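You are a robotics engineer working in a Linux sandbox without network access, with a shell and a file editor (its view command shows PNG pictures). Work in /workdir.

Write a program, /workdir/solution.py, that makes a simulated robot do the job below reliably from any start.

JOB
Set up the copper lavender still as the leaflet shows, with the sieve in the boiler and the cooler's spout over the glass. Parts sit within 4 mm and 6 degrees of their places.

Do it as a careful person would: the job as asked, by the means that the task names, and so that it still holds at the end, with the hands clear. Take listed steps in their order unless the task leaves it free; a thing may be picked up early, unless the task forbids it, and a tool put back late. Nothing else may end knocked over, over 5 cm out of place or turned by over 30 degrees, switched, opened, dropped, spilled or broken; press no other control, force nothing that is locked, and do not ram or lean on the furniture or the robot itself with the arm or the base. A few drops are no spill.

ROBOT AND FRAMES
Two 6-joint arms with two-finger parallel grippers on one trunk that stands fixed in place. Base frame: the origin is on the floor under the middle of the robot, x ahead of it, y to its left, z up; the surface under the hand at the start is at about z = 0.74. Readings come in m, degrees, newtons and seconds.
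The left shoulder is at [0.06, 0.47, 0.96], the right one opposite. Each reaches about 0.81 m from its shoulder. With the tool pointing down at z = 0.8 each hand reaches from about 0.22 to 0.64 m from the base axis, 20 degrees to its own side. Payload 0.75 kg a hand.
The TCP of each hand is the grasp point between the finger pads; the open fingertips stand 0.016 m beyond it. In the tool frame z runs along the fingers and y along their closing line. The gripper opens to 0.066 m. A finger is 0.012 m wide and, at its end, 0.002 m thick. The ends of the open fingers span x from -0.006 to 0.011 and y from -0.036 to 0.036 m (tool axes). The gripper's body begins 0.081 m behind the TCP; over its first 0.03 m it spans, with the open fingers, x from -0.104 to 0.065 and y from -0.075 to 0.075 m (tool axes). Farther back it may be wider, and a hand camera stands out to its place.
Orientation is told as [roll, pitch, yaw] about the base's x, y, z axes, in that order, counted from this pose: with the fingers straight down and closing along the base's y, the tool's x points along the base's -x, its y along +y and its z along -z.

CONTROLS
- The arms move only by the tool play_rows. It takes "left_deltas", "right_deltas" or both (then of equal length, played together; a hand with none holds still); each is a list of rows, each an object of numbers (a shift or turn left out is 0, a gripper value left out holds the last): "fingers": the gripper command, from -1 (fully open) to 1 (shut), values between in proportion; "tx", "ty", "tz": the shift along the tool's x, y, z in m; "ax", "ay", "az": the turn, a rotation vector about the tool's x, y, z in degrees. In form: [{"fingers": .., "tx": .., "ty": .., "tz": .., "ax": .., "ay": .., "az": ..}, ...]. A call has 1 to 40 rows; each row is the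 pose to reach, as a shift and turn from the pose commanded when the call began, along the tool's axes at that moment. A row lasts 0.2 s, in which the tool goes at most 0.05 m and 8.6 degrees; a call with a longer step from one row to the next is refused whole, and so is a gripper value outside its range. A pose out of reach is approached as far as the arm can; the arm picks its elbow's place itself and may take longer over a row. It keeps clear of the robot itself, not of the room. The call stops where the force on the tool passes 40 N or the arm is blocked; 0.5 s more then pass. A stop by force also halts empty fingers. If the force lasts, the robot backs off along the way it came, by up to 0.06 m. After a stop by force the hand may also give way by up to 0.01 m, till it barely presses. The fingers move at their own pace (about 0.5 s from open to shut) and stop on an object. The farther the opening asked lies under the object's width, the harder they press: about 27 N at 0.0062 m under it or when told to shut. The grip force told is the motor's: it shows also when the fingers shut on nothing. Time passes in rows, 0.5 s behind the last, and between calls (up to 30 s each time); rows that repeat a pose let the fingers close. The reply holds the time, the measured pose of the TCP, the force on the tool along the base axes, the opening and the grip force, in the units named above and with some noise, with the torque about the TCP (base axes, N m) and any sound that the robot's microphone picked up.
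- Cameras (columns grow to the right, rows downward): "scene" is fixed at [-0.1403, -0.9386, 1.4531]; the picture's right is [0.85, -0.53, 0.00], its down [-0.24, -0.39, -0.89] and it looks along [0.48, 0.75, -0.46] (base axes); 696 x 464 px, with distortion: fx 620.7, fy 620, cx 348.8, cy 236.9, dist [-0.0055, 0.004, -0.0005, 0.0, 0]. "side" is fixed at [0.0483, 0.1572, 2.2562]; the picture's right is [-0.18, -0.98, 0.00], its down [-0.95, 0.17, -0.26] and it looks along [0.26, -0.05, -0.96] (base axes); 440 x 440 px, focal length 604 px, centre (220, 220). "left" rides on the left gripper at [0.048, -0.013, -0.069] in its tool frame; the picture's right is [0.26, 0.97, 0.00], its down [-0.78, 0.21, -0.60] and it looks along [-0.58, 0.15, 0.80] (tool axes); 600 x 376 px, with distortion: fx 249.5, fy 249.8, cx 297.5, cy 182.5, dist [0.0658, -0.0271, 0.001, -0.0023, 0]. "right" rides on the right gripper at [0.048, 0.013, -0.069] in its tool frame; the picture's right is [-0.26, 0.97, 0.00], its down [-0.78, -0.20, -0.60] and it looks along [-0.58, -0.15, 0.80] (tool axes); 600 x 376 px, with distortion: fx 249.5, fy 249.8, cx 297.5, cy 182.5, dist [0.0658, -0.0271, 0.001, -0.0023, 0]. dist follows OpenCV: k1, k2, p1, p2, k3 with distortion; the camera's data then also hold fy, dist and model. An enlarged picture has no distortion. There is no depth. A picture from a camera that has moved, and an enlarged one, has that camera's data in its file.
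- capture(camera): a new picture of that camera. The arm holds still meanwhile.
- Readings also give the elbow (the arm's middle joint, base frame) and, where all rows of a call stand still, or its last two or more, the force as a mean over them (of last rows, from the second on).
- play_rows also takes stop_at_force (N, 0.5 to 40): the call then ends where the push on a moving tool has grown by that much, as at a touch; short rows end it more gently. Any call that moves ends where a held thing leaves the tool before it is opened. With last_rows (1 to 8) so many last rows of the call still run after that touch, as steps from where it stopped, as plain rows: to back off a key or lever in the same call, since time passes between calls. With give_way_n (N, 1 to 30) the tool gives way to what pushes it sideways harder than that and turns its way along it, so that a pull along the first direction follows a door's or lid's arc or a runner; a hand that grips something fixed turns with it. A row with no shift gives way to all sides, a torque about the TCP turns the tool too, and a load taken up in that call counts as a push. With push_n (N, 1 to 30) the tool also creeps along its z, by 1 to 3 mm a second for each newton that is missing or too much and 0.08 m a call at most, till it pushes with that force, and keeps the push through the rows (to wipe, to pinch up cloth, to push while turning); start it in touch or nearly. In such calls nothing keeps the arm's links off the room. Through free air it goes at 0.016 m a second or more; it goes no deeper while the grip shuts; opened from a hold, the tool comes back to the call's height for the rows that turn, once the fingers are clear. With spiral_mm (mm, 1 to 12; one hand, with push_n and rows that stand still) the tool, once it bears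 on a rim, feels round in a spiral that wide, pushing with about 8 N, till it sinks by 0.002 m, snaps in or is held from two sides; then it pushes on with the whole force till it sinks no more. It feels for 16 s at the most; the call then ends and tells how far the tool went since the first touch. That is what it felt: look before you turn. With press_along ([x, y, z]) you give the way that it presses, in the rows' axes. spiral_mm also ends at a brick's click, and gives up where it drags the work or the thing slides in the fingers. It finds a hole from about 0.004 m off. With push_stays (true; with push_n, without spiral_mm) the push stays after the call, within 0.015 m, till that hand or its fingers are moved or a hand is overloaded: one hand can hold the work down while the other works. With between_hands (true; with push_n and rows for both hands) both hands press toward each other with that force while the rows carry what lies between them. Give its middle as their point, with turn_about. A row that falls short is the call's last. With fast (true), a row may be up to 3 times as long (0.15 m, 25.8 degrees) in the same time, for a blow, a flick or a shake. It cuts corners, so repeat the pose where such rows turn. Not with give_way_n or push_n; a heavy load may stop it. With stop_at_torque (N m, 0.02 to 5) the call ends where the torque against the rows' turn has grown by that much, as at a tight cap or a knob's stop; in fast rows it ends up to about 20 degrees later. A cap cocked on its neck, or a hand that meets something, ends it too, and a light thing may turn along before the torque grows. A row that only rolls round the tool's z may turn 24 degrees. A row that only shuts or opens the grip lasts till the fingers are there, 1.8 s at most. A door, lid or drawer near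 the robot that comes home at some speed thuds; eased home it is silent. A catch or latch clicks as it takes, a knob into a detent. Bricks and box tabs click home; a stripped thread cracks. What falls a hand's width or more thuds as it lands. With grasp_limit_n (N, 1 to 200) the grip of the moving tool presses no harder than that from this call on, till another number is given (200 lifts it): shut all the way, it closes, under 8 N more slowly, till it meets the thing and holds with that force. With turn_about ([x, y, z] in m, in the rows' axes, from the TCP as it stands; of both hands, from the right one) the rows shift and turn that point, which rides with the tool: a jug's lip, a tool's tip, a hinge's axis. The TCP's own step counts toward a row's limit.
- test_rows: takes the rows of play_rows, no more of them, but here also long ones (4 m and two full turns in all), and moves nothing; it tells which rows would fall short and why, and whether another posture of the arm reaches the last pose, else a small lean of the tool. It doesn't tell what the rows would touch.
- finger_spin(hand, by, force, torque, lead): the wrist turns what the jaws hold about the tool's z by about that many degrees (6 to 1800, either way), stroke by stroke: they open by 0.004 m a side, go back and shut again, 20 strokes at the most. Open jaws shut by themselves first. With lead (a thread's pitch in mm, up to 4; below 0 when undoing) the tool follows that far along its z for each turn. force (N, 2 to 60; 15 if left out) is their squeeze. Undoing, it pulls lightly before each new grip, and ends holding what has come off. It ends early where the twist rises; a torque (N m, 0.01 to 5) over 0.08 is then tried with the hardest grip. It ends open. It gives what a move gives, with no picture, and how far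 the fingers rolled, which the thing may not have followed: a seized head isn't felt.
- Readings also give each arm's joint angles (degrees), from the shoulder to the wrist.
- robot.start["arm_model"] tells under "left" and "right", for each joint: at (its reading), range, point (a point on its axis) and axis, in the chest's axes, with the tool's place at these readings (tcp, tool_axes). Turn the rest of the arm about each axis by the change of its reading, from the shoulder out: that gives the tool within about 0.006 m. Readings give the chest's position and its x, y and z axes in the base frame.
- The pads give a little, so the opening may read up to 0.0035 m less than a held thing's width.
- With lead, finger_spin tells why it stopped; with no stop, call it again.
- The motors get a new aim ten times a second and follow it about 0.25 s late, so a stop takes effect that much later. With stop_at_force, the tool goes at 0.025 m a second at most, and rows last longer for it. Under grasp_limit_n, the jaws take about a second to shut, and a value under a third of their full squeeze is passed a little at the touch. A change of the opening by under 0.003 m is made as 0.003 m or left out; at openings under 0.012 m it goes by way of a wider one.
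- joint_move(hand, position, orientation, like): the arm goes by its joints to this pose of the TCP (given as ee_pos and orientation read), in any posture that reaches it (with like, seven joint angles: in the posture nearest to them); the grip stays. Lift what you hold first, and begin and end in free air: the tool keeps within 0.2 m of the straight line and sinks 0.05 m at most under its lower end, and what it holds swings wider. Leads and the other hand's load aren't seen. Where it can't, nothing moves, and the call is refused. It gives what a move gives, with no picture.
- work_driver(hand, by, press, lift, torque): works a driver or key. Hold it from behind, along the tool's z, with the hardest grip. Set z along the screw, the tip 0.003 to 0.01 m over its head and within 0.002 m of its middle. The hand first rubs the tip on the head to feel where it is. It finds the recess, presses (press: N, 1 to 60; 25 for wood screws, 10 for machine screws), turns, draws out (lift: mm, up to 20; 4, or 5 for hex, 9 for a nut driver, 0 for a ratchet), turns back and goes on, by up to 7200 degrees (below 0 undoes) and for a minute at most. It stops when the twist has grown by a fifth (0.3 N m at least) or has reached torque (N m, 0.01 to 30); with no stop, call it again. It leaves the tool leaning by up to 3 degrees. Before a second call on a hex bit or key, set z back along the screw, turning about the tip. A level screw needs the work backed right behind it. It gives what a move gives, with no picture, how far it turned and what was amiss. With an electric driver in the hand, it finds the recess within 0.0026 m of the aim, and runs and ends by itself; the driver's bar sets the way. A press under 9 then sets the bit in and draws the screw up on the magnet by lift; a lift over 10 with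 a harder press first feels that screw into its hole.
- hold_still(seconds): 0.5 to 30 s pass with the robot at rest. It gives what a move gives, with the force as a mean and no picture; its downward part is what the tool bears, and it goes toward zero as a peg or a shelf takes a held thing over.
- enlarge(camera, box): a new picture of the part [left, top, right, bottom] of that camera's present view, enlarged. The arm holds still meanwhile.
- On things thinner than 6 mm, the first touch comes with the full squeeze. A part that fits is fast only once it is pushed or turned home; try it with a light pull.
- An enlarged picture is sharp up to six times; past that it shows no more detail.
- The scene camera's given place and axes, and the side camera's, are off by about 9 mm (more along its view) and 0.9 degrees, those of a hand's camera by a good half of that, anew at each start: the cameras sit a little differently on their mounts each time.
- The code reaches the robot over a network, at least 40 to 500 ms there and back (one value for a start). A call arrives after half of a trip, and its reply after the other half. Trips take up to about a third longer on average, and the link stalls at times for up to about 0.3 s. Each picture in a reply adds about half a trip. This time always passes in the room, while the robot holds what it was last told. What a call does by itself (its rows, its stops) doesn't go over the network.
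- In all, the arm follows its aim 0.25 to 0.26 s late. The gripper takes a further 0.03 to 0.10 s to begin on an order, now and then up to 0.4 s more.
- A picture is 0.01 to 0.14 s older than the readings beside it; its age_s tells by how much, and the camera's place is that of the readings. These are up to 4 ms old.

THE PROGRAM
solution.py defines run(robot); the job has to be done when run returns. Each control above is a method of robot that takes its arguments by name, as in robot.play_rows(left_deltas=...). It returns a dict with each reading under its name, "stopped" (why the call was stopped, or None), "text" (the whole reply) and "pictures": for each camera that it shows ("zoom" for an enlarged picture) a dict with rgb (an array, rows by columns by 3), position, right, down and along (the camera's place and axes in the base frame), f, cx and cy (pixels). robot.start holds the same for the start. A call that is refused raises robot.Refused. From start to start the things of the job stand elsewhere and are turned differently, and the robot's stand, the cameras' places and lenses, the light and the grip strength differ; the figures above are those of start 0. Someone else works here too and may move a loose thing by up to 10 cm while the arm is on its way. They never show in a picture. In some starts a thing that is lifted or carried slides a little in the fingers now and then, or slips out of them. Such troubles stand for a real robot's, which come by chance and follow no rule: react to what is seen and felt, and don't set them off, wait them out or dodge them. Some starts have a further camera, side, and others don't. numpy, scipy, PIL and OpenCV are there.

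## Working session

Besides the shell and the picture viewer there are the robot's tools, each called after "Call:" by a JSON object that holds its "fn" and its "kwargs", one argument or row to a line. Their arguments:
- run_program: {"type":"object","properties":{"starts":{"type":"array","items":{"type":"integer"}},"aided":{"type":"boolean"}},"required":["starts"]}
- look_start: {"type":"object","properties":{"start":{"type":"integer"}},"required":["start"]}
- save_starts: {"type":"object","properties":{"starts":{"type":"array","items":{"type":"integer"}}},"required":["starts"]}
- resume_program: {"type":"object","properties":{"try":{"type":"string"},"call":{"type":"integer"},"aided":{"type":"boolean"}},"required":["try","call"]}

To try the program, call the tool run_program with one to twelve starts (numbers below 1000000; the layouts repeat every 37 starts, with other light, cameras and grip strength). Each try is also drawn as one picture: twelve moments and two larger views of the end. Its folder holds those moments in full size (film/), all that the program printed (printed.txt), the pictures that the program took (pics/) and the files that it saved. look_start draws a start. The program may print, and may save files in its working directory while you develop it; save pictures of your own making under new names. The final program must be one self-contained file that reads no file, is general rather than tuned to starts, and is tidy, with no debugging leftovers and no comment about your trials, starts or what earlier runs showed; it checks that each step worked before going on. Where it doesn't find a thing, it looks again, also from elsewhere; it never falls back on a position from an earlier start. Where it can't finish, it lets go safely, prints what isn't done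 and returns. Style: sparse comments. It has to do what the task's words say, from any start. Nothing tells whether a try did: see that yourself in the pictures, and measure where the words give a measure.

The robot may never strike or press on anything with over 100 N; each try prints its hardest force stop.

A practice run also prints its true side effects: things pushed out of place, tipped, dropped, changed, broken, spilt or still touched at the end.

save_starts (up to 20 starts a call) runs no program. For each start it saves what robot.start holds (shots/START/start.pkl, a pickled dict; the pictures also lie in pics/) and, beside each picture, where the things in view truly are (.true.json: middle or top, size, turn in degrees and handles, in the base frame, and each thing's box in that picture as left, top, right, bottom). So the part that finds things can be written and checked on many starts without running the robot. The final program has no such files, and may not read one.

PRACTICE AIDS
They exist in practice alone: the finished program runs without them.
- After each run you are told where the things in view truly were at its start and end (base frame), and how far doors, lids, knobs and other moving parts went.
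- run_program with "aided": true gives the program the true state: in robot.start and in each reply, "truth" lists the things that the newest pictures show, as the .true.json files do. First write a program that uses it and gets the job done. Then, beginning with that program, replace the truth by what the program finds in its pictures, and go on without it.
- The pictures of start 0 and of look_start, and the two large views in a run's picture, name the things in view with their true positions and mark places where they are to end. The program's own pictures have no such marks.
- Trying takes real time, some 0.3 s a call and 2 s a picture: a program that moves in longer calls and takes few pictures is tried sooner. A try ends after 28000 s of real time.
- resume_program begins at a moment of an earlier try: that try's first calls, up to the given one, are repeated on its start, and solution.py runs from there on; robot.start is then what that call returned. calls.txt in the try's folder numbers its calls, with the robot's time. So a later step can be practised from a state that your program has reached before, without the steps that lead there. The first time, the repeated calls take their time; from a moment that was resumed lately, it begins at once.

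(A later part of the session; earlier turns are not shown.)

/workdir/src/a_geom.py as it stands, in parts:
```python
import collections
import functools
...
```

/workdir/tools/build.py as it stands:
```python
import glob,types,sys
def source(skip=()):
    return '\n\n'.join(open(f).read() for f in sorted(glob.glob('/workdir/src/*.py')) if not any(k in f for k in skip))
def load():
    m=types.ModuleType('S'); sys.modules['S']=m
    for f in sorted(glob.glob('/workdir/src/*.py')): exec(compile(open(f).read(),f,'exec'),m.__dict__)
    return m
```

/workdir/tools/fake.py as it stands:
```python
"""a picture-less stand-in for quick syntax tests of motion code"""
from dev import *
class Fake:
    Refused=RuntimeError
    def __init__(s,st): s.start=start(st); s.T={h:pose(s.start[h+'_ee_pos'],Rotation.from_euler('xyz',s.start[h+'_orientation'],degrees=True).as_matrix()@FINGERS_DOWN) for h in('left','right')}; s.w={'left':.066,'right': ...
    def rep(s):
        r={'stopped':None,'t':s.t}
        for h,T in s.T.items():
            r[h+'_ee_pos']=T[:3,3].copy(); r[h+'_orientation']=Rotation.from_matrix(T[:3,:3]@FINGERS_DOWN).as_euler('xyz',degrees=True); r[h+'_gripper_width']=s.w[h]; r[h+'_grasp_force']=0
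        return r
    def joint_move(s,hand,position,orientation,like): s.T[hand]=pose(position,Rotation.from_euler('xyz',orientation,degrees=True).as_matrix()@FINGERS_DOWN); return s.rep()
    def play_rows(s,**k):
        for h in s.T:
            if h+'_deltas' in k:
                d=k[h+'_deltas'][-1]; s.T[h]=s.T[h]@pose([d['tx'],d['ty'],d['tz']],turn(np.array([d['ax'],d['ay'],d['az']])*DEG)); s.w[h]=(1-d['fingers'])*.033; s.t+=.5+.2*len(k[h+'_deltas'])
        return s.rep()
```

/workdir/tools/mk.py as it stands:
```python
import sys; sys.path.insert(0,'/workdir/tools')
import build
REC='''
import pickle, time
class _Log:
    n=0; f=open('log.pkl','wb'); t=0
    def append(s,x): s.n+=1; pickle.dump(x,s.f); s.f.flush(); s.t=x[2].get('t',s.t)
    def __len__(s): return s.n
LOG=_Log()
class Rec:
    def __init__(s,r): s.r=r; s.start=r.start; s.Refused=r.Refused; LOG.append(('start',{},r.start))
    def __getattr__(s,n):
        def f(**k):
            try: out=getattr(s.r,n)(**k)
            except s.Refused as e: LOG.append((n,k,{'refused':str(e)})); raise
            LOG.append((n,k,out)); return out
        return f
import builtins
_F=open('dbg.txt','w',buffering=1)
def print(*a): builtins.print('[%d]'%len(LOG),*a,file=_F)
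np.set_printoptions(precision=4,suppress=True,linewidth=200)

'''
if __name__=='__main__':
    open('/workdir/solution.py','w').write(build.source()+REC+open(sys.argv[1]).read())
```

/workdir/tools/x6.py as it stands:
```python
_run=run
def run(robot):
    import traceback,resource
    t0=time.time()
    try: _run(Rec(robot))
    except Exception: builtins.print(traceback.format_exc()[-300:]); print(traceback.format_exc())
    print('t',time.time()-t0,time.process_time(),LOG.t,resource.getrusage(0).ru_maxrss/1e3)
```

```bash
cd /workdir/tools; export OMP_NUM_THREADS=1 OPENBLAS_NUM_THREADS=1; sed -i 's/^import collections$/import collections\nimport contextlib/' ../src/a_geom.py; cat plant.py; (python plant.py $(seq 0 18) > /tmp/p1.txt 2>&1 & python plant.py $(seq 19 36) > /tmp/p2.txt 2>&1; wait); cat /tmp/p1.txt /tmp/p2.txt | wc; head -c 1500 /tmp/p1.txt
```

```text
from fake import *
import S
def true_cell(s):
    """cell from the truth; leaning directions are guessed"""
    t=truth(s); c=Cell(Fake(s)); tb=t['lavender still board']['centre'] if 'lavender still board' in t else (t['swan neck']['centre'][0]-.0475,t['swan neck']['centre'][1]+.29)
    c.board=Body('board',BOARD,pose([tb[0],tb[1],.74])); c.stand=Body('stand',STAND,c.board.T@STAND_ON_BOARD)
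    for n,k in KIT.items():
        if n=='swan neck': c.parts[n]=Part(n,c.board.T@NECK_ON_POSTS); continue
        if n not in t: c.parts[n]=Part(n,np.eye(4)); continue
        ctr=np.array(t[n]['centre']); tl=t[n]['tilt']*DEG; yaw=(t[n]['yaw']-90)*DEG
        if tl<.05: R=about(2,yaw)
        elif tl<1:
            q=ctr-c.board.T[:3,3]; out=-EX if q[0]<-.13 else EY*np.sign(q[1]); R=turn(np.cross(EZ,out)*tl)
        else: R=about(2,yaw+math.pi/2)@about(1,tl)
        p=Part(n,pose(ctr-R@k.shape.centre,R)); p.T[2,3]-=hovering(c,p); c.parts[n]=p
    return c
def plan_all(s,names=None):
    c=true_cell(s)
    for n,p in c.parts.items():
        if (not names or any(x in n for x in names)) and hemmed_in(c,p):
            print(s,'HEMMED',n); p.T=plan(c,p,True).end.T
    for n in KIT:
        if c.parts[n].T[2,3]>0:
          for k in range(4):
            if names and not any(x in n for x in names): break
            p=c.parts[n]
            try: h=plan(c,p)
            except Trouble as e: print(s,'FAIL',e); break
            if h.end.is_seat: break
            p.T=h.end.T
        c.parts[n].T=seat_of(c,n); c.parts[n].seated=True
if __name__=='__main__':
    names=[a for a in sys.argv[1:] if not a.isdigit()]
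    for s in [int(a) for a in sys.argv[1:] if a.isdigit()]:
        t=time.time(); S.print=lambda *a:print(s,*a[1:]); plan_all(s,names)
        if not names: print('%.1fs'%(time.time()-t))
    429    7384   35351
0 spirit burner  left seat cost 6.7 width 5 tilts 30u 30u drop 0.0 [89. -0.] [52.  1.]
0 collecting glass  right seat cost 0.3 width 36 tilts 15u 15u drop 0.0 [109.  33.] [58. 36.]
0 boiler  left seat cost 0.5 width 56 tilts 35u 35u drop 0.0 [75. 44.] [52. 34.]
0 sieve  left seat cost 0.8 width 13 tilts 50u 50u drop 0.0 [ 79. 141.] [54. 76.]
0 column  left seat cost 0.7 width 56 tilts 35u 35u drop 0.0 [65.  7.] [53.  1.]
0 onion head  left seat cost 1.2 width 22 tilts 50o 50o drop 0.0 [ 79. -56.] [  50. -112.]
0 cooler  right seat cost 0.6 width 52 tilts 30u 30u drop 0.0 [ 53. -42.] [ 58. -21.]
0 cooling coil  right seat cost 0.7 width 22 tilts 50o 50o drop 0.0 [83. 67.] [63. 99.]
0 swan neck  right seat cost 4.1 width 12 tilts 46u 46u drop 0.0 [66. 45.] [ 54. -48.]
0 thermometer  right seat cost 2.1 width 30 tilts 60u 60u drop 0.0 [ 89. 134.] [55. 37.]
8.5s
1 spirit burner  right seat cost 10.1 width 5 tilts 33u 35u drop 0.003 [ 81. -79.] [ 45. -15.]
1 collecting glass  right seat cost 0.3 width 36 tilts 5u 5u drop 0.0 [122.  37.] [57. 38.]
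1 boiler  left seat cost 0.8 width 56 tilts 45o 45o drop 0.0 [ 71. -96.] [  55. -140.]
1 sieve  right seat cost 0.8 width 13 tilts 50u 50u drop 0.0 [  83. -117.] [ 53. -61.]
1 column  left seat cost 1.3 width 56 tilts 45u 45u drop 0.0 [ 72. -91.] [ 51. -26.]
1 onion head  left seat cost 2.1 width 22 tilts 50o 50o drop 0.0 [ 82. -58.] [  46. -129.]
1 cooler  right seat cost 0.6 width 52 tilts 20u 20u drop 0.0 [ 59. -96.] [ 54. -22.]
1 cool
```

```bash
cd /workdir; cat /tmp/p1.txt /tmp/p2.txt | grep -c "seat cost"; cat /tmp/p1.txt /tmp/p2.txt | grep "FAIL\|HEMMED\|set down\|Error" | cut -c1-125; python tools/mk.py tools/x6.py
```

```text
370
4 cooler  right set down [ 0.34 -0.01  0.74] tilt 0 cost 7.5 width 52 tilts 20o 20o drop 0.0 [ 57. 127.] [64. 74.]
7 cooler  right set down [ 0.34 -0.09  0.74] tilt 0 cost 7.8 width 52 tilts 22o 70u drop 0.0 [ 107. -139.] [  89. -140.]
8 cooler  right set down [ 0.34 -0.01  0.74] tilt 0 cost 7.9 width 52 tilts 20u 20u drop 0.0 [ 63. -14.] [  64. -106.]
9 cooler  right set down [ 0.52 -0.36  0.74] tilt 0 cost 8.3 width 52 tilts 40u 40u drop 0.0 [60. 32.] [ 72. 130.]
9 thermometer  right set down [ 0.33 -0.08  0.74] tilt 0 cost 6.8 width 30 tilts 0o 0o drop 0.0 [77. -4.] [87. -5.]
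11 cooler  right set down [ 0.52 -0.43  0.74] tilt 0 cost 7.9 width 52 tilts 20o 20o drop 0.0 [  53. -131.] [ 81. -49.]
13 cooler  right set down [ 0.52 -0.52  0.74] tilt 0 cost 7.4 width 52 tilts 20o 20o drop 0.0 [  56. -129.] [ 73. -36.]
15 thermometer  right set down [ 0.51 -0.51  0.75] tilt 90 cost 12.6 width 30 tilts 40o 50u drop 0.0 [116. -26.] [  83. -137.
16 HEMMED cooling coil
16 cooling coil  right set down [ 0.51 -0.54  0.74] tilt 0 cost 7.9 width 22 tilts 50o 50o drop 0.0 [ 60. 115.] [94. 50.]
20 cooler  right set down [ 0.32 -0.18  0.74] tilt 0 cost 7.6 width 52 tilts 50o 50o drop 0.0 [ 95. -66.] [ 83. -33.]
23 cooler  right set down [ 0.52 -0.52  0.74] tilt 0 cost 7.5 width 52 tilts 20o 20o drop 0.0 [  58. -129.] [ 70. -28.]
26 cooler  right set down [0.34 0.   0.74] tilt 0 cost 10.5 width 52 tilts 40u 40u drop 0.0 [ 39. -30.] [  73. -108.]
29 cooler  right set down [ 0.52 -0.51  0.74] tilt 0 cost 9.2 width 52 tilts 40u 40u drop 0.0 [ 53. -46.] [ 122. -120.]
31 thermometer  right set down [0.33 0.09 0.75] tilt 90 cost 12.3 width 30 tilts 40o 50u drop 0.0 [117. -28.] [  80. -107.]
33 cooler  right set down [ 0.52 -0.46  0.74] tilt 0 cost 8.1 width 52 tilts 40o 40o drop 0.0 [  65. -109.] [ 72. -44.]
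34 boiler  left set down [0.38 0.   0.74] tilt 0 cost 8.1 width 56 tilts 65u 65u drop 0.0 [ 74. 129.] [ 84. 129.]
34 sieve  left set down [0.38 0.   0.74] tilt 0 cost 7.2 width 13 tilts 10o 10o drop 0.0 [100. 121.] [ 65. 127.]
34 column  left set down [0.38 0.   0.74] tilt 0 cost 9.6 width 56 tilts 45u 45u drop 0.0 [51. 40.] [ 80. 108.]
36 HEMMED cooling coil
36 cooling coil  right set down [0.45 0.   0.75] tilt 0 cost 7.1 width 22 tilts 35u 35u drop 0.0 [56.  1.] [81.  1.]
36 boiler  left set down [ 0.33 -0.1   0.74] tilt 0 cost 8.2 width 56 tilts 50o 50o drop 0.0 [  56. -129.] [ 78. -79.]
```

Call:
{"fn": "run_program", "kwargs": {
  "starts": [2,7,15,27,36,34,16,3,32,11]
}}

```text
start 2: the program ran to its end; ended at 3777 s after 1732 calls; force stops 0; side effects: ls column on the floor; picture: runs/015_start2/film.png
truly, at the start (base frame, m): spirit burner middle [0.395, -0.065, 0.769], turned 28.0 degrees; boiler middle [0.624, 0.34, 0.779], turned -23.0 degrees; sieve middle [0.407, 0.037, 0.769], turned 93.0 degrees; column middle [0.405, 0.378, 0.768], turned 1.0 degrees; onion head middle [0.522, 0.403, 0.764], turned -71.0 degrees; cooler middle [0.647, -0.21, 0.788], turned -90.0 degrees; cooling coil middle [0.545, -0.21, 0.799], turned -90.0 degrees; swan neck middle [0.598, -0.31, 0.802], turned -180.0 degrees; thermometer middle [0.337, -0.159, 0.753], turned 83.0 degrees; collecting glass middle [0.462, -0.255, 0.776], turned 102.0 degrees; still stand middle [0.56, -0.02, 0.795], turned -90.0 degrees; lavender still board middle [0.55, -0.02, 0.772], turned -90.0 degrees
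truly, at the end (base frame, m): spirit burner middle [0.578, 0.045, 0.785], turned 52.0 degrees; boiler middle [0.579, 0.045, 0.846], turned -76.0 degrees; sieve middle [0.579, 0.044, 0.881], turned 141.0 degrees; column middle [-0.264, -0.058, 0.027], turned 131.0 degrees; onion head middle [0.522, 0.403, 0.764], turned -71.0 degrees; cooler middle [0.647, -0.21, 0.788], turned -90.0 degrees; cooling coil middle [0.545, -0.21, 0.799], turned -90.0 degrees; swan neck middle [0.598, -0.31, 0.802], turned 180.0 degrees; thermometer middle [0.337, -0.159, 0.753], turned 83.0 degrees; collecting glass middle [0.521, -0.089, 0.792], turned 110.0 degrees

start 7: the program ran to its end; ended at 766 s after 489 calls; force stops 0; side effects: none; picture: runs/015_start7/film.png
truly, at the start (base frame, m): spirit burner middle [0.442, 0.011, 0.769], turned 1.0 degrees; boiler middle [0.656, 0.305, 0.784], turned -60.0 degrees; sieve middle [0.401, 0.222, 0.769], turned 150.0 degrees; column middle [0.59, 0.163, 0.775], turned -90.0 degrees; onion head middle [0.542, 0.268, 0.782], turned -4.0 degrees; cooler middle [0.547, -0.423, 0.768], turned 174.0 degrees; cooling coil middle [0.569, -0.252, 0.799], turned -167.0 degrees; swan neck middle [0.597, -0.31, 0.802], turned 180.0 degrees; thermometer middle [0.422, -0.348, 0.765], turned -75.0 degrees; collecting glass middle [0.33, -0.144, 0.757], turned 93.0 degrees; still stand middle [0.56, -0.02, 0.795], turned -90.0 degrees; lavender still board middle [0.55, -0.02, 0.772], turned -90.0 degrees
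truly, at the end (base frame, m): spirit burner middle [0.578, 0.045, 0.785], turned 21.0 degrees; boiler middle [0.578, 0.045, 0.846], turned -89.0 degrees; sieve middle [0.578, 0.044, 0.881], turned -165.0 degrees; column middle [0.577, 0.045, 0.893], turned -102.0 degrees; onion head middle [0.577, 0.044, 0.938], turned 21.0 degrees; cooler middle [0.565, -0.089, 0.868], turned -90.0 degrees; cooling coil middle [0.579, -0.09, 0.883], turned -166.0 degrees; swan neck middle [0.578, -0.023, 0.966], turned -89.0 degrees; thermometer middle [0.578, 0.015, 1.013], turned -124.0 degrees; collecting glass middle [0.521, -0.089, 0.792], turned -126.0 degrees
truly, parts that move: brown carton back top flap turns from 90 (shut) to 0 (open) degrees: 0 at the start, 0 to 0 on the way, 0 at the end; brown carton front top flap turns from 90 (shut) to 0 (open) degrees: 0 at the start, 0 to 0 on the way, 0 at the end; brown carton left top flap turns from 90 (shut) to 0 (open) degrees: 0 at the start, 0 to 0 on the way, 0 at the end

start 15: the program ran to its end; ended at 945 s after 509 calls; force stops 0; side effects: none; picture: runs/015_start15/film.png
truly, at the start (base frame, m): spirit burner middle [0.367, 0.153, 0.757], turned -154.0 degrees; boiler middle [0.666, 0.127, 0.784], turned -93.0 degrees; sieve middle [0.439, -0.026, 0.769], turned -51.0 degrees; column middle [0.548, 0.119, 0.775], turned 55.0 degrees; onion head middle [0.467, 0.217, 0.782], turned 148.0 degrees; cooler middle [0.603, -0.332, 0.788], turned 2.0 degrees; cooling coil middle [0.693, -0.193, 0.799], turned 0.0 degrees; swan neck middle [0.597, -0.41, 0.802], turned 180.0 degrees; thermometer middle [0.331, -0.339, 0.753], turned -10.0 degrees; collecting glass middle [0.472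, -0.345, 0.776], turned -169.0 degrees; still stand middle [0.56, -0.12, 0.795], turned -90.0 degrees; lavender still board middle [0.55, -0.12, 0.772], turned -90.0 degrees
truly, at the end (base frame, m): spirit burner middle [0.578, -0.055, 0.785], turned -178.0 degrees; boiler middle [0.579, -0.055, 0.846], turned -105.0 degrees; sieve middle [0.579, -0.054, 0.881], turned -47.0 degrees; column middle [0.579, -0.055, 0.893], turned 4.0 degrees; onion head middle [0.578, -0.056, 0.938], turned 178.0 degrees; cooler middle [0.566, -0.19, 0.868], turned -92.0 degrees; cooling coil middle [0.579, -0.191, 0.883], turned 26.0 degrees; swan neck middle [0.579, -0.123, 0.966], turned -90.0 degrees; thermometer middle [0.578, -0.085, 1.013], turned 4.0 degrees; collecting glass middle [0.52, -0.189, 0.792], turned -159.0 degrees
truly, parts that move: brown carton back top flap turns from 90 (shut) to 0 (open) degrees: 0 at the start, 0 to 0 on the way, 0 at the end; brown carton front top flap turns from 90 (shut) to 0 (open) degrees: 0 at the start, 0 to 0 on the way, 0 at the end; brown carton left top flap turns from 90 (shut) to 0 (open) degrees: 0 at the start, 0 to 0 on the way, 0 at the end

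start 27: the program ran to its end; ended at 879 s after 525 calls; force stops 0; side effects: none; picture: runs/015_start27/film.png
truly, at the start (base frame, m): spirit burner middle [0.411, 0.068, 0.769], turned -60.0 degrees; boiler middle [0.645, 0.205, 0.784], turned -90.0 degrees; sieve middle [0.429, -0.091, 0.769], turned 20.0 degrees; column middle [0.542, 0.175, 0.775], turned -77.0 degrees; onion head middle [0.525, 0.345, 0.764], turned 16.0 degrees; cooler middle [0.534, -0.257, 0.788], turned -96.0 degrees; cooling coil middle [0.526, -0.466, 0.761], turned 178.0 degrees; swan neck middle [0.597, -0.36, 0.802], turned 180.0 degrees; thermometer middle [0.366, -0.173, 0.755], turned -94.0 degrees; collecting glass middle [0.438, -0.297, 0.776], turned 8.0 degrees; still stand middle [0.56, -0.07, 0.795], turned -90.0 degrees; lavender still board middle [0.55, -0.07, 0.772], turned -90.0 degrees
truly, at the end (base frame, m): spirit burner middle [0.578, -0.005, 0.785], turned -70.0 degrees; boiler middle [0.578, -0.005, 0.846], turned -88.0 degrees; sieve middle [0.578, -0.005, 0.881], turned 66.0 degrees; column middle [0.578, -0.006, 0.893], turned -54.0 degrees; onion head middle [0.579, -0.005, 0.938], turned -138.0 degrees; cooler middle [0.564, -0.14, 0.868], turned -91.0 degrees; cooling coil middle [0.577, -0.14, 0.883], turned 12.0 degrees; swan neck middle [0.577, -0.072, 0.966], turned -91.0 degrees; thermometer middle [0.577, -0.035, 1.013], turned 120.0 degrees; collecting glass middle [0.52, -0.14, 0.792], turned 13.0 degrees
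truly, parts that move: brown carton back top flap turns from 90 (shut) to 0 (open) degrees: 0 at the start, 0 to 0 on the way, 0 at the end; brown carton front top flap turns from 90 (shut) to 0 (open) degrees: 0 at the start, 0 to 0 on the way, 0 at the end; brown carton left top flap turns from 90 (shut) to 0 (open) degrees: 0 at the start, 0 to 0 on the way, 0 at the end

start 36: the program ran to its end; ended at 1111 s after 655 calls; force stops 0; side effects: none; picture: runs/015_start36/film.png
truly, at the start (base frame, m): spirit burner middle [0.365, -0.141, 0.757], turned 76.0 degrees; boiler middle [0.645, 0.055, 0.784], turned -90.0 degrees; sieve middle [0.363, 0.084, 0.757], turned -175.0 degrees; column middle [0.59, -0.037, 0.775], turned -90.0 degrees; onion head middle [0.451, 0.118, 0.782], turned 79.0 degrees; cooler middle [0.667, -0.436, 0.788], turned 157.0 degrees; cooling coil middle [0.682, -0.21, 0.799], turned -38.0 degrees; swan neck middle [0.598, -0.51, 0.802], turned -180.0 degrees; thermometer middle [0.442, -0.3, 0.765], turned 151.0 degrees; collecting glass middle [0.329, -0.489, 0.757], turned -91.0 degrees; still stand middle [0.56, -0.22, 0.795], turned -90.0 degrees; lavender still board middle [0.55, -0.22, 0.772], turned -90.0 degrees
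truly, at the end (base frame, m): spirit burner middle [0.579, -0.155, 0.785], turned 55.0 degrees; boiler middle [0.577, -0.155, 0.846], turned -165.0 degrees; sieve middle [0.578, -0.155, 0.881], turned 136.0 degrees; column middle [0.577, -0.156, 0.893], turned -127.0 degrees; onion head middle [0.576, -0.156, 0.938], turned 53.0 degrees; cooler middle [0.566, -0.29, 0.868], turned -88.0 degrees; cooling coil middle [0.579, -0.289, 0.883], turned -25.0 degrees; swan neck middle [0.578, -0.222, 0.966], turned -89.0 degrees; thermometer middle [0.577, -0.185, 1.013], turned 94.0 degrees; collecting glass middle [0.521, -0.29, 0.792], turned 98.0 degrees
truly, parts that move: brown carton back top flap turns from 90 (shut) to 0 (open) degrees: 0 at the start, 0 to 0 on the way, 0 at the end; brown carton left top flap turns from 90 (shut) to 0 (open) degrees: 0 at the start, 0 to 0 on the way, 0 at the end

start 34: the program ran to its end; ended at 1362 s after 623 calls; force stops 0; side effects: none; picture: runs/015_start34/film.png
truly, at the start (base frame, m): spirit burner middle [0.505, 0.099, 0.769], turned -176.0 degrees; boiler middle [0.694, 0.198, 0.784], turned -21.0 degrees; sieve middle [0.414, 0.179, 0.757], turned -173.0 degrees; column middle [0.64, 0.063, 0.775], turned -90.0 degrees; onion head middle [0.533, 0.214, 0.782], turned -127.0 degrees; cooler middle [0.669, -0.311, 0.788], turned -161.0 degrees; cooling coil middle [0.595, -0.31, 0.799], turned -90.0 degrees; swan neck middle [0.647, -0.41, 0.802], turned 180.0 degrees; thermometer middle [0.473, -0.132, 0.765], turned 89.0 degrees; collecting glass middle [0.449, -0.195, 0.776], turned 84.0 degrees
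truly, at the end (base frame, m): spirit burner middle [0.628, -0.055, 0.785], turned 168.0 degrees; boiler middle [0.628, -0.056, 0.846], turned -101.0 degrees; sieve middle [0.629, -0.056, 0.881], turned 144.0 degrees; column middle [0.628, -0.056, 0.893], turned -159.0 degrees; onion head middle [0.629, -0.056, 0.938], turned -107.0 degrees; cooler middle [0.615, -0.191, 0.868], turned -89.0 degrees; cooling coil middle [0.629, -0.191, 0.883], turned -97.0 degrees; swan neck middle [0.63, -0.124, 0.966], turned -90.0 degrees; thermometer middle [0.63, -0.087, 1.013], turned 128.0 degrees; collecting glass middle [0.57, -0.19, 0.792], turned 78.0 degrees
truly, parts that move: brown carton front top flap turns from 90 (shut) to 0 (open) degrees: 0 at the start, 0 to 0 on the way, 0 at the end; brown carton left top flap turns from 90 (shut) to 0 (open) degrees: 0 at the start, 0 to 0 on the way, 0 at the end; brown carton back top flap turns from 90 (shut) to 0 (open) degrees: 0 at the start, 0 to 0 on the way, 0 at the end

start 16: the program ran to its end; ended at 899 s after 551 calls; force stops 0; side effects: none; picture: runs/015_start16/film.png
truly, at the start (base frame, m): spirit burner middle [0.366, 0.118, 0.762], turned -39.0 degrees; boiler middle [0.645, 0.155, 0.784], turned -90.0 degrees; sieve middle [0.376, 0.006, 0.764], turned 64.0 degrees; column middle [0.54, 0.064, 0.775], turned -126.0 degrees; onion head middle [0.493, 0.242, 0.776], turned -114.0 degrees; cooler middle [0.648, -0.322, 0.788], turned 125.0 degrees; cooling coil middle [0.689, -0.166, 0.799], turned -172.0 degrees; swan neck middle [0.597, -0.41, 0.802], turned 180.0 degrees; thermometer middle [0.385, -0.364, 0.753], turned -23.0 degrees; collecting glass middle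 [0.43, -0.228, 0.776], turned -85.0 degrees; still stand middle [0.56, -0.12, 0.795], turned -90.0 degrees; lavender still board middle [0.55, -0.12, 0.772], turned -90.0 degrees
truly, at the end (base frame, m): spirit burner middle [0.579, -0.055, 0.786], turned -72.0 degrees; boiler middle [0.577, -0.055, 0.846], turned -135.0 degrees; sieve middle [0.578, -0.054, 0.881], turned 1.0 degrees; column middle [0.577, -0.054, 0.893], turned -110.0 degrees; onion head middle [0.577, -0.055, 0.938], turned 157.0 degrees; cooler middle [0.565, -0.19, 0.868], turned -91.0 degrees; cooling coil middle [0.578, -0.19, 0.883], turned -119.0 degrees; swan neck middle [0.578, -0.123, 0.966], turned -90.0 degrees; thermometer middle [0.578, -0.086, 1.013], turned -144.0 degrees; collecting glass middle [0.521, -0.19, 0.792], turned -84.0 degrees
truly, parts that move: brown carton back top flap turns from 90 (shut) to 0 (open) degrees: 0 at the start, 0 to 0 on the way, 0 at the end; brown carton left top flap turns from 90 (shut) to 0 (open) degrees: 0 at the start, 0 to 0 on the way, 0 at the end

start 3: the program ran to its end; ended at 1035 s after 579 calls; force stops 0; side effects: none; picture: runs/015_start3/film.png
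truly, at the start (base frame, m): spirit burner middle [0.363, -0.041, 0.757], turned 42.0 degrees; boiler middle [0.655, 0.123, 0.784], turned -32.0 degrees; sieve middle [0.377, 0.072, 0.765], turned 111.0 degrees; column middle [0.534, 0.073, 0.775], turned 101.0 degrees; onion head middle [0.519, 0.304, 0.765], turned -141.0 degrees; cooler middle [0.614, -0.332, 0.788], turned -178.0 degrees; cooling coil middle [0.539, -0.321, 0.799], turned -80.0 degrees; swan neck middle [0.598, -0.41, 0.802], turned -180.0 degrees; thermometer middle [0.4, -0.228, 0.765], turned -136.0 degrees; collecting glass middle [0.399, -0.142, 0.776], turned 55.0 degrees; still stand middle [0.56, -0.12, 0.795], turned -90.0 degrees; lavender still board middle [0.55, -0.12, 0.772], turned -90.0 degrees
truly, at the end (base frame, m): spirit burner middle [0.578, -0.055, 0.785], turned 20.0 degrees; boiler middle [0.578, -0.055, 0.846], turned -36.0 degrees; sieve middle [0.58, -0.055, 0.881], turned 70.0 degrees; column middle [0.579, -0.055, 0.893], turned 131.0 degrees; onion head middle [0.58, -0.056, 0.938], turned 6.0 degrees; cooler middle [0.566, -0.189, 0.868], turned -92.0 degrees; cooling coil middle [0.579, -0.189, 0.883], turned -57.0 degrees; swan neck middle [0.473, -0.58, 0.748], turned -154.0 degrees; thermometer middle [0.4, -0.228, 0.765], turned -136.0 degrees; collecting glass middle [0.521, -0.19, 0.792], turned 39.0 degrees
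truly, parts that move: brown carton back top flap turns from 90 (shut) to 0 (open) degrees: 0 at the start, 0 to 0 on the way, 0 at the end; brown carton left top flap turns from 90 (shut) to 0 (open) degrees: 0 at the start, 0 to 0 on the way, 0 at the end; brown carton back wall turns from 90 (shut) to 0 (open) degrees: 178 at the start, 178 to 178 on the way, 178 at the end

start 32: the program ran to its end; ended at 814 s after 487 calls; force stops 0; side effects: none; picture: runs/015_start32/film.png
truly, at the start (base frame, m): spirit burner middle [0.432, 0.144, 0.769], turned -73.0 degrees; boiler middle [0.581, 0.406, 0.784], turned -140.0 degrees; sieve middle [0.367, 0.129, 0.757], turned -9.0 degrees; column middle [0.651, 0.262, 0.775], turned -165.0 degrees; onion head middle [0.375, 0.428, 0.775], turned -162.0 degrees; cooler middle [0.577, -0.117, 0.788], turned -170.0 degrees; cooling coil middle [0.55, -0.308, 0.761], turned 2.0 degrees; swan neck middle [0.597, -0.21, 0.802], turned 180.0 degrees; thermometer middle [0.402, -0.134, 0.765], turned 157.0 degrees; collecting glass middle [0.406, 0.003, 0.776], turned -86.0 degrees; still stand middle [0.56, 0.08, 0.795], turned -90.0 degrees; lavender still board middle [0.55, 0.08, 0.772], turned -90.0 degrees
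truly, at the end (base frame, m): spirit burner middle [0.579, 0.144, 0.785], turned -63.0 degrees; boiler middle [0.579, 0.144, 0.846], turned -170.0 degrees; sieve middle [0.58, 0.144, 0.881], turned 2.0 degrees; column middle [0.58, 0.144, 0.893], turned 173.0 degrees; onion head middle [0.581, 0.145, 0.938], turned -136.0 degrees; cooler middle [0.566, 0.009, 0.868], turned -87.0 degrees; cooling coil middle [0.579, 0.01, 0.883], turned 116.0 degrees; swan neck middle [0.58, 0.079, 0.966], turned -90.0 degrees; thermometer middle [0.581, 0.116, 1.013], turned 168.0 degrees; collecting glass middle [0.52, 0.009, 0.792], turned -69.0 degrees
truly, parts that move: brown carton left top flap turns from 90 (shut) to 0 (open) degrees: 0 at the start, 0 to 0 on the way, 0 at the end; brown carton back top flap turns from 90 (shut) to 0 (open) degrees: 0 at the start, 0 to 0 on the way, 0 at the end

start 11: the program ran to its end; ended at 869 s after 383 calls; force stops 0; side effects: none; picture: runs/015_start11/film.png
truly, at the start (base frame, m): spirit burner middle [0.396, 0.171, 0.769], turned 127.0 degrees; boiler middle [0.667, 0.234, 0.784], turned 6.0 degrees; sieve middle [0.368, 0.024, 0.763], turned -124.0 degrees; column middle [0.541, 0.226, 0.775], turned -26.0 degrees; onion head middle [0.439, 0.341, 0.776], turned 178.0 degrees; cooler middle [0.64, -0.226, 0.788], turned 66.0 degrees; cooling coil middle [0.521, -0.21, 0.799], turned -94.0 degrees; swan neck middle [0.598, -0.31, 0.802], turned -180.0 degrees; thermometer middle [0.342, -0.108, 0.753], turned 131.0 degrees; collecting glass middle [0.362, -0.257, 0.764], turned 117.0 degrees; still stand middle [0.56, -0.02, 0.795], turned -90.0 degrees; lavender still board middle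 [0.55, -0.02, 0.772], turned -90.0 degrees
truly, at the end (base frame, m): spirit burner middle [0.365, 0.161, 0.757], turned -154.0 degrees; boiler middle [0.667, 0.234, 0.784], turned 6.0 degrees; sieve middle [0.367, 0.024, 0.763], turned -123.0 degrees; column middle [0.541, 0.226, 0.775], turned -26.0 degrees; onion head middle [0.439, 0.341, 0.776], turned 179.0 degrees; cooler middle [0.64, -0.226, 0.788], turned 66.0 degrees; cooling coil middle [0.521, -0.21, 0.799], turned -94.0 degrees; swan neck middle [0.598, -0.31, 0.802], turned 180.0 degrees; thermometer middle [0.342, -0.108, 0.753], turned 131.0 degrees; collecting glass middle [0.362, -0.257, 0.764], turned 117.0 degrees
```

```bash
cd /workdir; F='observe\|mount\|stand \[\|support\|let go\| down [a-z]'; echo ---2; grep -v "$F" runs/015_start2/dbg.txt | cut -c1-170 | sed -n 26,50p; echo ---3; grep -v "$F" runs/015_start3/dbg.txt | cut -c1-170 | awk '/===== swan/{p=1} p' | head -24; echo ---11;  grep -v "$F" runs/015_start11/dbg.txt | cut -c1-170 | sed -n 8,40p
```

```text
---2
[201] ===== sieve  378.5
[201] plan sieve  left seat cost 0.5 width 13 tilts 45u 45u drop 0.0 [ 75. 112.] [51. 68.]
[215] closed sieve 0.0118 24.2 [ 0.4  1.1 -0.9  0.3  0.1  0.2]
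[224] the sieve has shifted in the fingers
[225] plan sieve held left seat cost 0.3 width 13 tilts 44u 44u drop 0.0 [45. 63.] [58. 59.]
[240] misfit sieve [ 0.5 -0.4  0.3  0.3  0.   0. ] True
[246] found column 0.45 [0.436 0.37  0.769] tilt 89 [0. 1. 0.] 
[246] ===== column  455.5
[246] plan column  left seat cost 0.7 width 56 tilts 46o 45u drop 0.0 [114. -52.] [ 60. -59.]
[257] closed column 0.0547 32.5 [-0.9  0.4  0.4 -0.1 -0.1  0. ]
[261] the left arm stopped: stopped in row 12 (left hand): the held thing left the tool; the commanded pose is now the measured one
[380] not found: column
[484] not found: column
[588] not found: column
[692] not found: column
[796] not found: column
[900] not found: column
[1004] not found: column
[1108] not found: column
[1212] not found: column
[1316] not found: column
[1420] not found: column
[1524] not found: column
[1628] not found: column
[1732] not found: column
---3
[446] ===== swan neck  771.5
[446] plan swan neck  right seat cost 3.7 width 12 tilts 52u 51u drop 0.0 [67. 37.] [ 81. -30.]
[459] closed swan neck 0.0107 33.2 [ 0.  -0.5  0.2  0.   0.1  0. ]
[462] rival 0.0 0.54 > 0.48 [-2.3 -1.   5.7  2.3 -3.6 -0.3]
[462] the swan neck has shifted in the fingers
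[463] plan swan neck held right seat cost 0.6 width 12 tilts 51u 49u drop 0.0 [66. 34.] [ 78. -32.]
[475] the swan neck doesn't go in
[476] plan swan neck held right seat cost 1.5 width 12 tilts 50u 49u drop 0.0 [ 73. -30.] [ 75. -27.]
[487] the swan neck has shifted in the fingers
[488] plan swan neck held right seat cost 1.4 width 12 tilts 48u 48u drop 0.0 [ 70. -32.] [ 72. -29.]
[499] the right arm falls short
[500] plan swan neck held right seat cost 2.2 width 12 tilts 48u 46o drop 0.0 [ 67. -32.] [ 66. -30.]
[503] the swan neck has shifted in the fingers
[503] plan swan neck held right set down [ 0.44 -0.61  0.74] tilt 1 cost 11.2 width 12 tilts 46o 46o drop 0.0 [ 62. -34.] [124.  39.]
[525] found swan neck 0.34 [ 0.5   -0.576  0.745] tilt 92 [ 0.5 -0.9 -0. ] 
[525] ===== swan neck  900.2
[525] no grip brings the swan neck to its place
[531] found swan neck 0.48 [ 0.5   -0.575  0.749] tilt 92 [ 0.5 -0.9 -0. ] 
[531] ===== swan neck  913.3
[531] no grip brings the swan neck to its place
[537] found swan neck 0.38 [ 0.5   -0.576  0.748] tilt 93 [ 0.5 -0.9 -0. ] 
[537] ===== swan neck  927.2
[537] no grip brings the swan neck to its place
[543] found swan neck 0.44 [ 0.499 -0.575  0.749] tilt 93 [ 0.5 -0.9 -0. ] 
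---11
[48] found onion head 0.44 [0.471 0.335 0.776] tilt 22 [0.  0.4 0.9] 
[48] found cooling coil 0.44 [ 0.536 -0.219  0.799] tilt 0 [-0. -0.  1.] 
[54] found spirit burner 0.48 [0.425 0.167 0.769] tilt 0 [0. 0. 1.] 
[54] ===== spirit burner  112.0
[54] plan spirit burner  left seat cost 8.4 width 5 tilts 30u 30u drop 0.0 [110. -92.] [44. -9.]
[67] closed spirit burner 0.0 20.3 [-0.6  0.2 -0.9 -0.   0.2 -0.1]
[67] the fingers didn't close well on the spirit burner
[76] found spirit burner 0.48 [0.42  0.169 0.769] tilt 0 [-0. -0.  1.] 
[76] ===== spirit burner  164.8
[76] plan spirit burner  left seat cost 8.5 width 5 tilts 30u 30u drop 0.0 [111. 102.] [45.  7.]
[91] closed spirit burner 0.0 20.7 [-1.6  1.4 -1.1  0.4  0.3 -0.1]
[91] the fingers didn't close well on the spirit burner
[100] found spirit burner 0.47 [0.423 0.177 0.769] tilt 0 [-0. -0.  1.] 
[100] ===== spirit burner  218.2
[100] plan spirit burner  left seat cost 8.7 width 5 tilts 30u 30u drop 0.0 [  91. -120.] [44. -9.]
[113] closed spirit burner 0.0 20.8 [-1.2 -0.5 -0.7 -0.1 -0.   0. ]
[113] the fingers didn't close well on the spirit burner
[122] found spirit burner 0.45 [0.408 0.176 0.765] tilt 32 [-0.5  0.   0.8] 
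[122] ===== spirit burner  268.9
[122] plan spirit burner  left seat cost 9.0 width 5 tilts 10o 30u drop 0.0 [108. 136.] [45.  7.]
[135] closed spirit burner 0.0 20.4 [ 1.4  2.3 -0.8  0.3 -0.2  0.2]
[135] the fingers didn't close well on the spirit burner
[144] found spirit burner 0.57 [0.407 0.171 0.765] tilt 31 [-0.5  0.   0.9] 
[144] ===== spirit burner  318.7
[144] plan spirit burner  left seat cost 9.6 width 5 tilts 23u 30u drop 0.0 [116. 137.] [45.  7.]
[157] closed spirit burner 0.0 20.9 [ 1.3  0.8 -0.2  0.1 -0.1  0.2]
[157] the fingers didn't close well on the spirit burner
[166] found spirit burner 0.54 [0.408 0.174 0.765] tilt 33 [-0.5  0.   0.8] 
[166] ===== spirit burner  365.4
[166] plan spirit burner  left seat cost 9.7 width 5 tilts 13u 30o drop 0.003 [110. -46.] [  45. -142.]
[181] closed spirit burner 0.0101 24.4 [ 0.9  2.7 -1.9  0.5  0.1  0.1]
[181] the fingers didn't close well on the spirit burner
[190] found spirit burner 0.65 [0.405 0.174 0.765] tilt 27 [-0.4  0.   0.9] 
```

```bash
cd /workdir/tools; export OMP_NUM_THREADS=1 OPENBLAS_NUM_THREADS=1; sed -n '/^\[54\]/,/^\[114\]/p' ../runs/015_start11/dbg.txt | grep "observe\|mount" | cut -c1-260 | head -14; grep mount ../runs/015_start11/dbg.txt; python replay.py 15 11 55 70
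```

```text
[54] left observe [ 2.2  2.4  0.4 -0.1 -0.4 -0. ] sd [0.4 0.3 0.3 0.1 0.1 0.1] | board 0.59/101 | stand 0.64/823 | cooler 0.54/56 | sieve 0.51/52 | thermome 0.64/25 | collecti 0.62/43
[58] left observe [-0.1  0.8 -0.6  0.3  0.   0.2] sd [0.2 0.4 0.3 0.1 0.1 0.1] | board 0.36/171 | stand 0.55/367 | boiler 0.54/79 | column 0.55/141 | onion he 0.48/143 | spirit b 0.65/347 [-0.6 -1.3 -0.   0.2 -0.   0. ]
[61] left observe [-0.1  0.6 -0.3 -0.   0.  -0. ] sd [0.1 0.3 0.2 0.1 0.1 0.1] | board 0.37/165 | stand 0.51/260 | boiler 0.46/74 | column 0.51/182 | onion he 0.50/156 | spirit b 0.64/343 [-0.1  0.9 -0.1  0.  -0.  -0. ]
[63] left observe [-0.2  0.2  0.  -0.1 -0.  -0.1] sd [0.2 0.3 0.2 0.1 0.1 0.1] | board 0.35/119 | stand 0.56/172 | boiler 0.56/75 | column 0.50/144 | onion he 0.54/183 | spirit b 0.62/170 [-0.1 -0.  -0.   0.  -0.  -0. ]
[73] left observe [-0.6  1.1 -0.2 -0.   0.1  0.1] sd [0.3 0.5 0.4 0.1 0.1 0.1] | board 0.51/395 | stand 0.58/400 | swan nec 0.59/16 | boiler 0.46/77 | sieve 0.68/77 | column 0.61/190 | thermome 0.77/51 | collecti 0.60/35 | onion he 0.52/138 | cooling  0.26/83
[76] left observe [ 2.1  2.9 -0.7 -0.   0.  -0.1] sd [0.4 0.4 0.5 0.1 0.1 0.1] | board 0.38/210 | stand 0.63/519 | boiler 0.62/143 | column 0.58/126 | onion he 0.50/140
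[80] left observe [-0.8  0.4  0.1  0.1 -0.   0.1] sd [0.2 0.3 0.3 0.1 0.1 0.1] | board 0.48/185 | stand 0.60/392 | swan nec 0.30/39 | sieve 0.19/65 | column 0.64/116 | collecti 0.28/33 | cooling  0.23/99 | spirit b 0.68/345 [-1.4  1.1 -0.   0.  -0.1 -0. ]
[83] left observe [-0.3  0.4 -0.2 -0.   0.  -0. ] sd [0.2 0.3 0.2 0.1 0.1 0.1] | board 0.39/181 | stand 0.63/354 | swan nec 0.37/37 | sieve 0.21/102 | collecti 0.19/30 | cooling  0.26/103 | spirit b 0.70/345 [-0.2 -0.  -0.1 -0.  -0.  -0. ]
[85] left observe [-0.  -0.1 -0.1  0.   0.  -0. ] sd [0.2 0.3 0.2 0.1 0.1 0.1] | board 0.40/109 | stand 0.60/294 | swan nec 0.32/40 | sieve 0.24/60 | collecti 0.28/30 | cooling  0.25/108 | spirit b 0.65/166 [-0.3 -0.1 -0.1 -0.   0.  -0. ]
[97] left observe [ 0.   0.1 -1.  -0.2  0.  -0.1] sd [0.2 0.4 0.4 0.1 0.1 0.1] | board 0.37/141 | stand 0.66/917 | cooler 0.90/23 | cooling  0.22/129
[100] left observe [ 0.3 -0.2  0.3  0.1 -0.  -0.1] sd [0.4 0.3 0.3 0.1 0.1 0. ] | board 0.52/92 | stand 0.63/894 | swan nec 0.51/16 | cooler 0.55/75 | sieve 0.47/28 | cooling  0.29/125
[105] left observe [ 0.6  0.3  0.2  0.1 -0.1 -0. ] sd [0.2 0.4 0.3 0.1 0.1 0.1] | board 0.57/107 | stand 0.74/25 | boiler 0.62/130 | column 0.58/170 | onion he 0.48/65 | spirit b 0.60/344 [ 0.7 -0.2 -0.   0.   0.1  0. ]
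[108] left observe [ 0.5 -0.1  0.1 -0.   0.  -0.1] sd [0.2 0.4 0.3 0.1 0.1 0.1] | board 0.47/109 | boiler 0.59/113 | column 0.54/137 | onion he 0.39/71 | spirit b 0.60/350 [ 0.   0.1 -0.   0.   0.  -0. ]
[110] left observe [-0.1  0.1 -0.   0.  -0.   0. ] sd [0.2 0.4 0.2 0.1 0.1 0.1] | board 0.53/53 | boiler 0.58/68 | column 0.53/90 | onion he 0.39/87 | spirit b 0.61/170 [-0.1  0.1  0.   0.   0.   0. ]
[6] right mount [-10.01  -3.81  -0.73  -0.14  -0.06   0.06] (0.6898339584212283, 293)
[8] right mount [-9.87 -3.78 -0.76 -0.15 -0.14  0.05] (0.6784980259350326, 311)
[10] right mount [-9.8  -3.75 -0.79 -0.14 -0.21  0.06] (0.7011292960218611, 313)
[16] left mount [ 7.87  2.63 11.92 -0.52  0.11  0.54] (0.5329191109288032, 321)
[18] left mount [ 7.97  3.86 12.48 -0.52  0.12  1.04] (0.5086365376485714, 317)
[20] left mount [ 8.01  5.1  12.79 -0.43  0.22  1.41] (0.4755234304892873, 314)
55 left 39 t 127.8 w 0.0329 F 0.0 [0.3, -0.7, -0.8]  []
58 left 7 t 131.6 w 0.0329 F 0.2 [-1.8, 0.6, -0.5]  []
61 left 6 t 135.4 w 0.0329 F 0.0 [-1.0, -0.2, -1.0]  []
63 left 5 t 138.2 w 0.0329 F 0.0 [-0.7, 1.0, 0.3]  []
64 left 5 t 140.2 w 0.0329 F 0.1 [0.7, -0.8, -0.7]  []
65 left 4 t 142.7 w 0.0091 F 0.0 [-0.6, 0.2, -0.7]  []
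66 left 4 t 144.7 w 0.0 F 20.3 [0.5, -0.1, 0.0]  []
67 left 7 t 147.4 w 0.029 F 0.0 [0.7, 0.4, -0.5]  []
68 left 6 t 149.6 w 0.029 F 0.0 [0.2, -0.4, -0.7]  []
69 left 8 t 152.2 w 0.029 F 0.0 [-0.5, 0.3, 0.3]  []
70 left 12 t 155.6 w 0.029 F 0.1 [-0.2, -0.2, 0.4]  []
```

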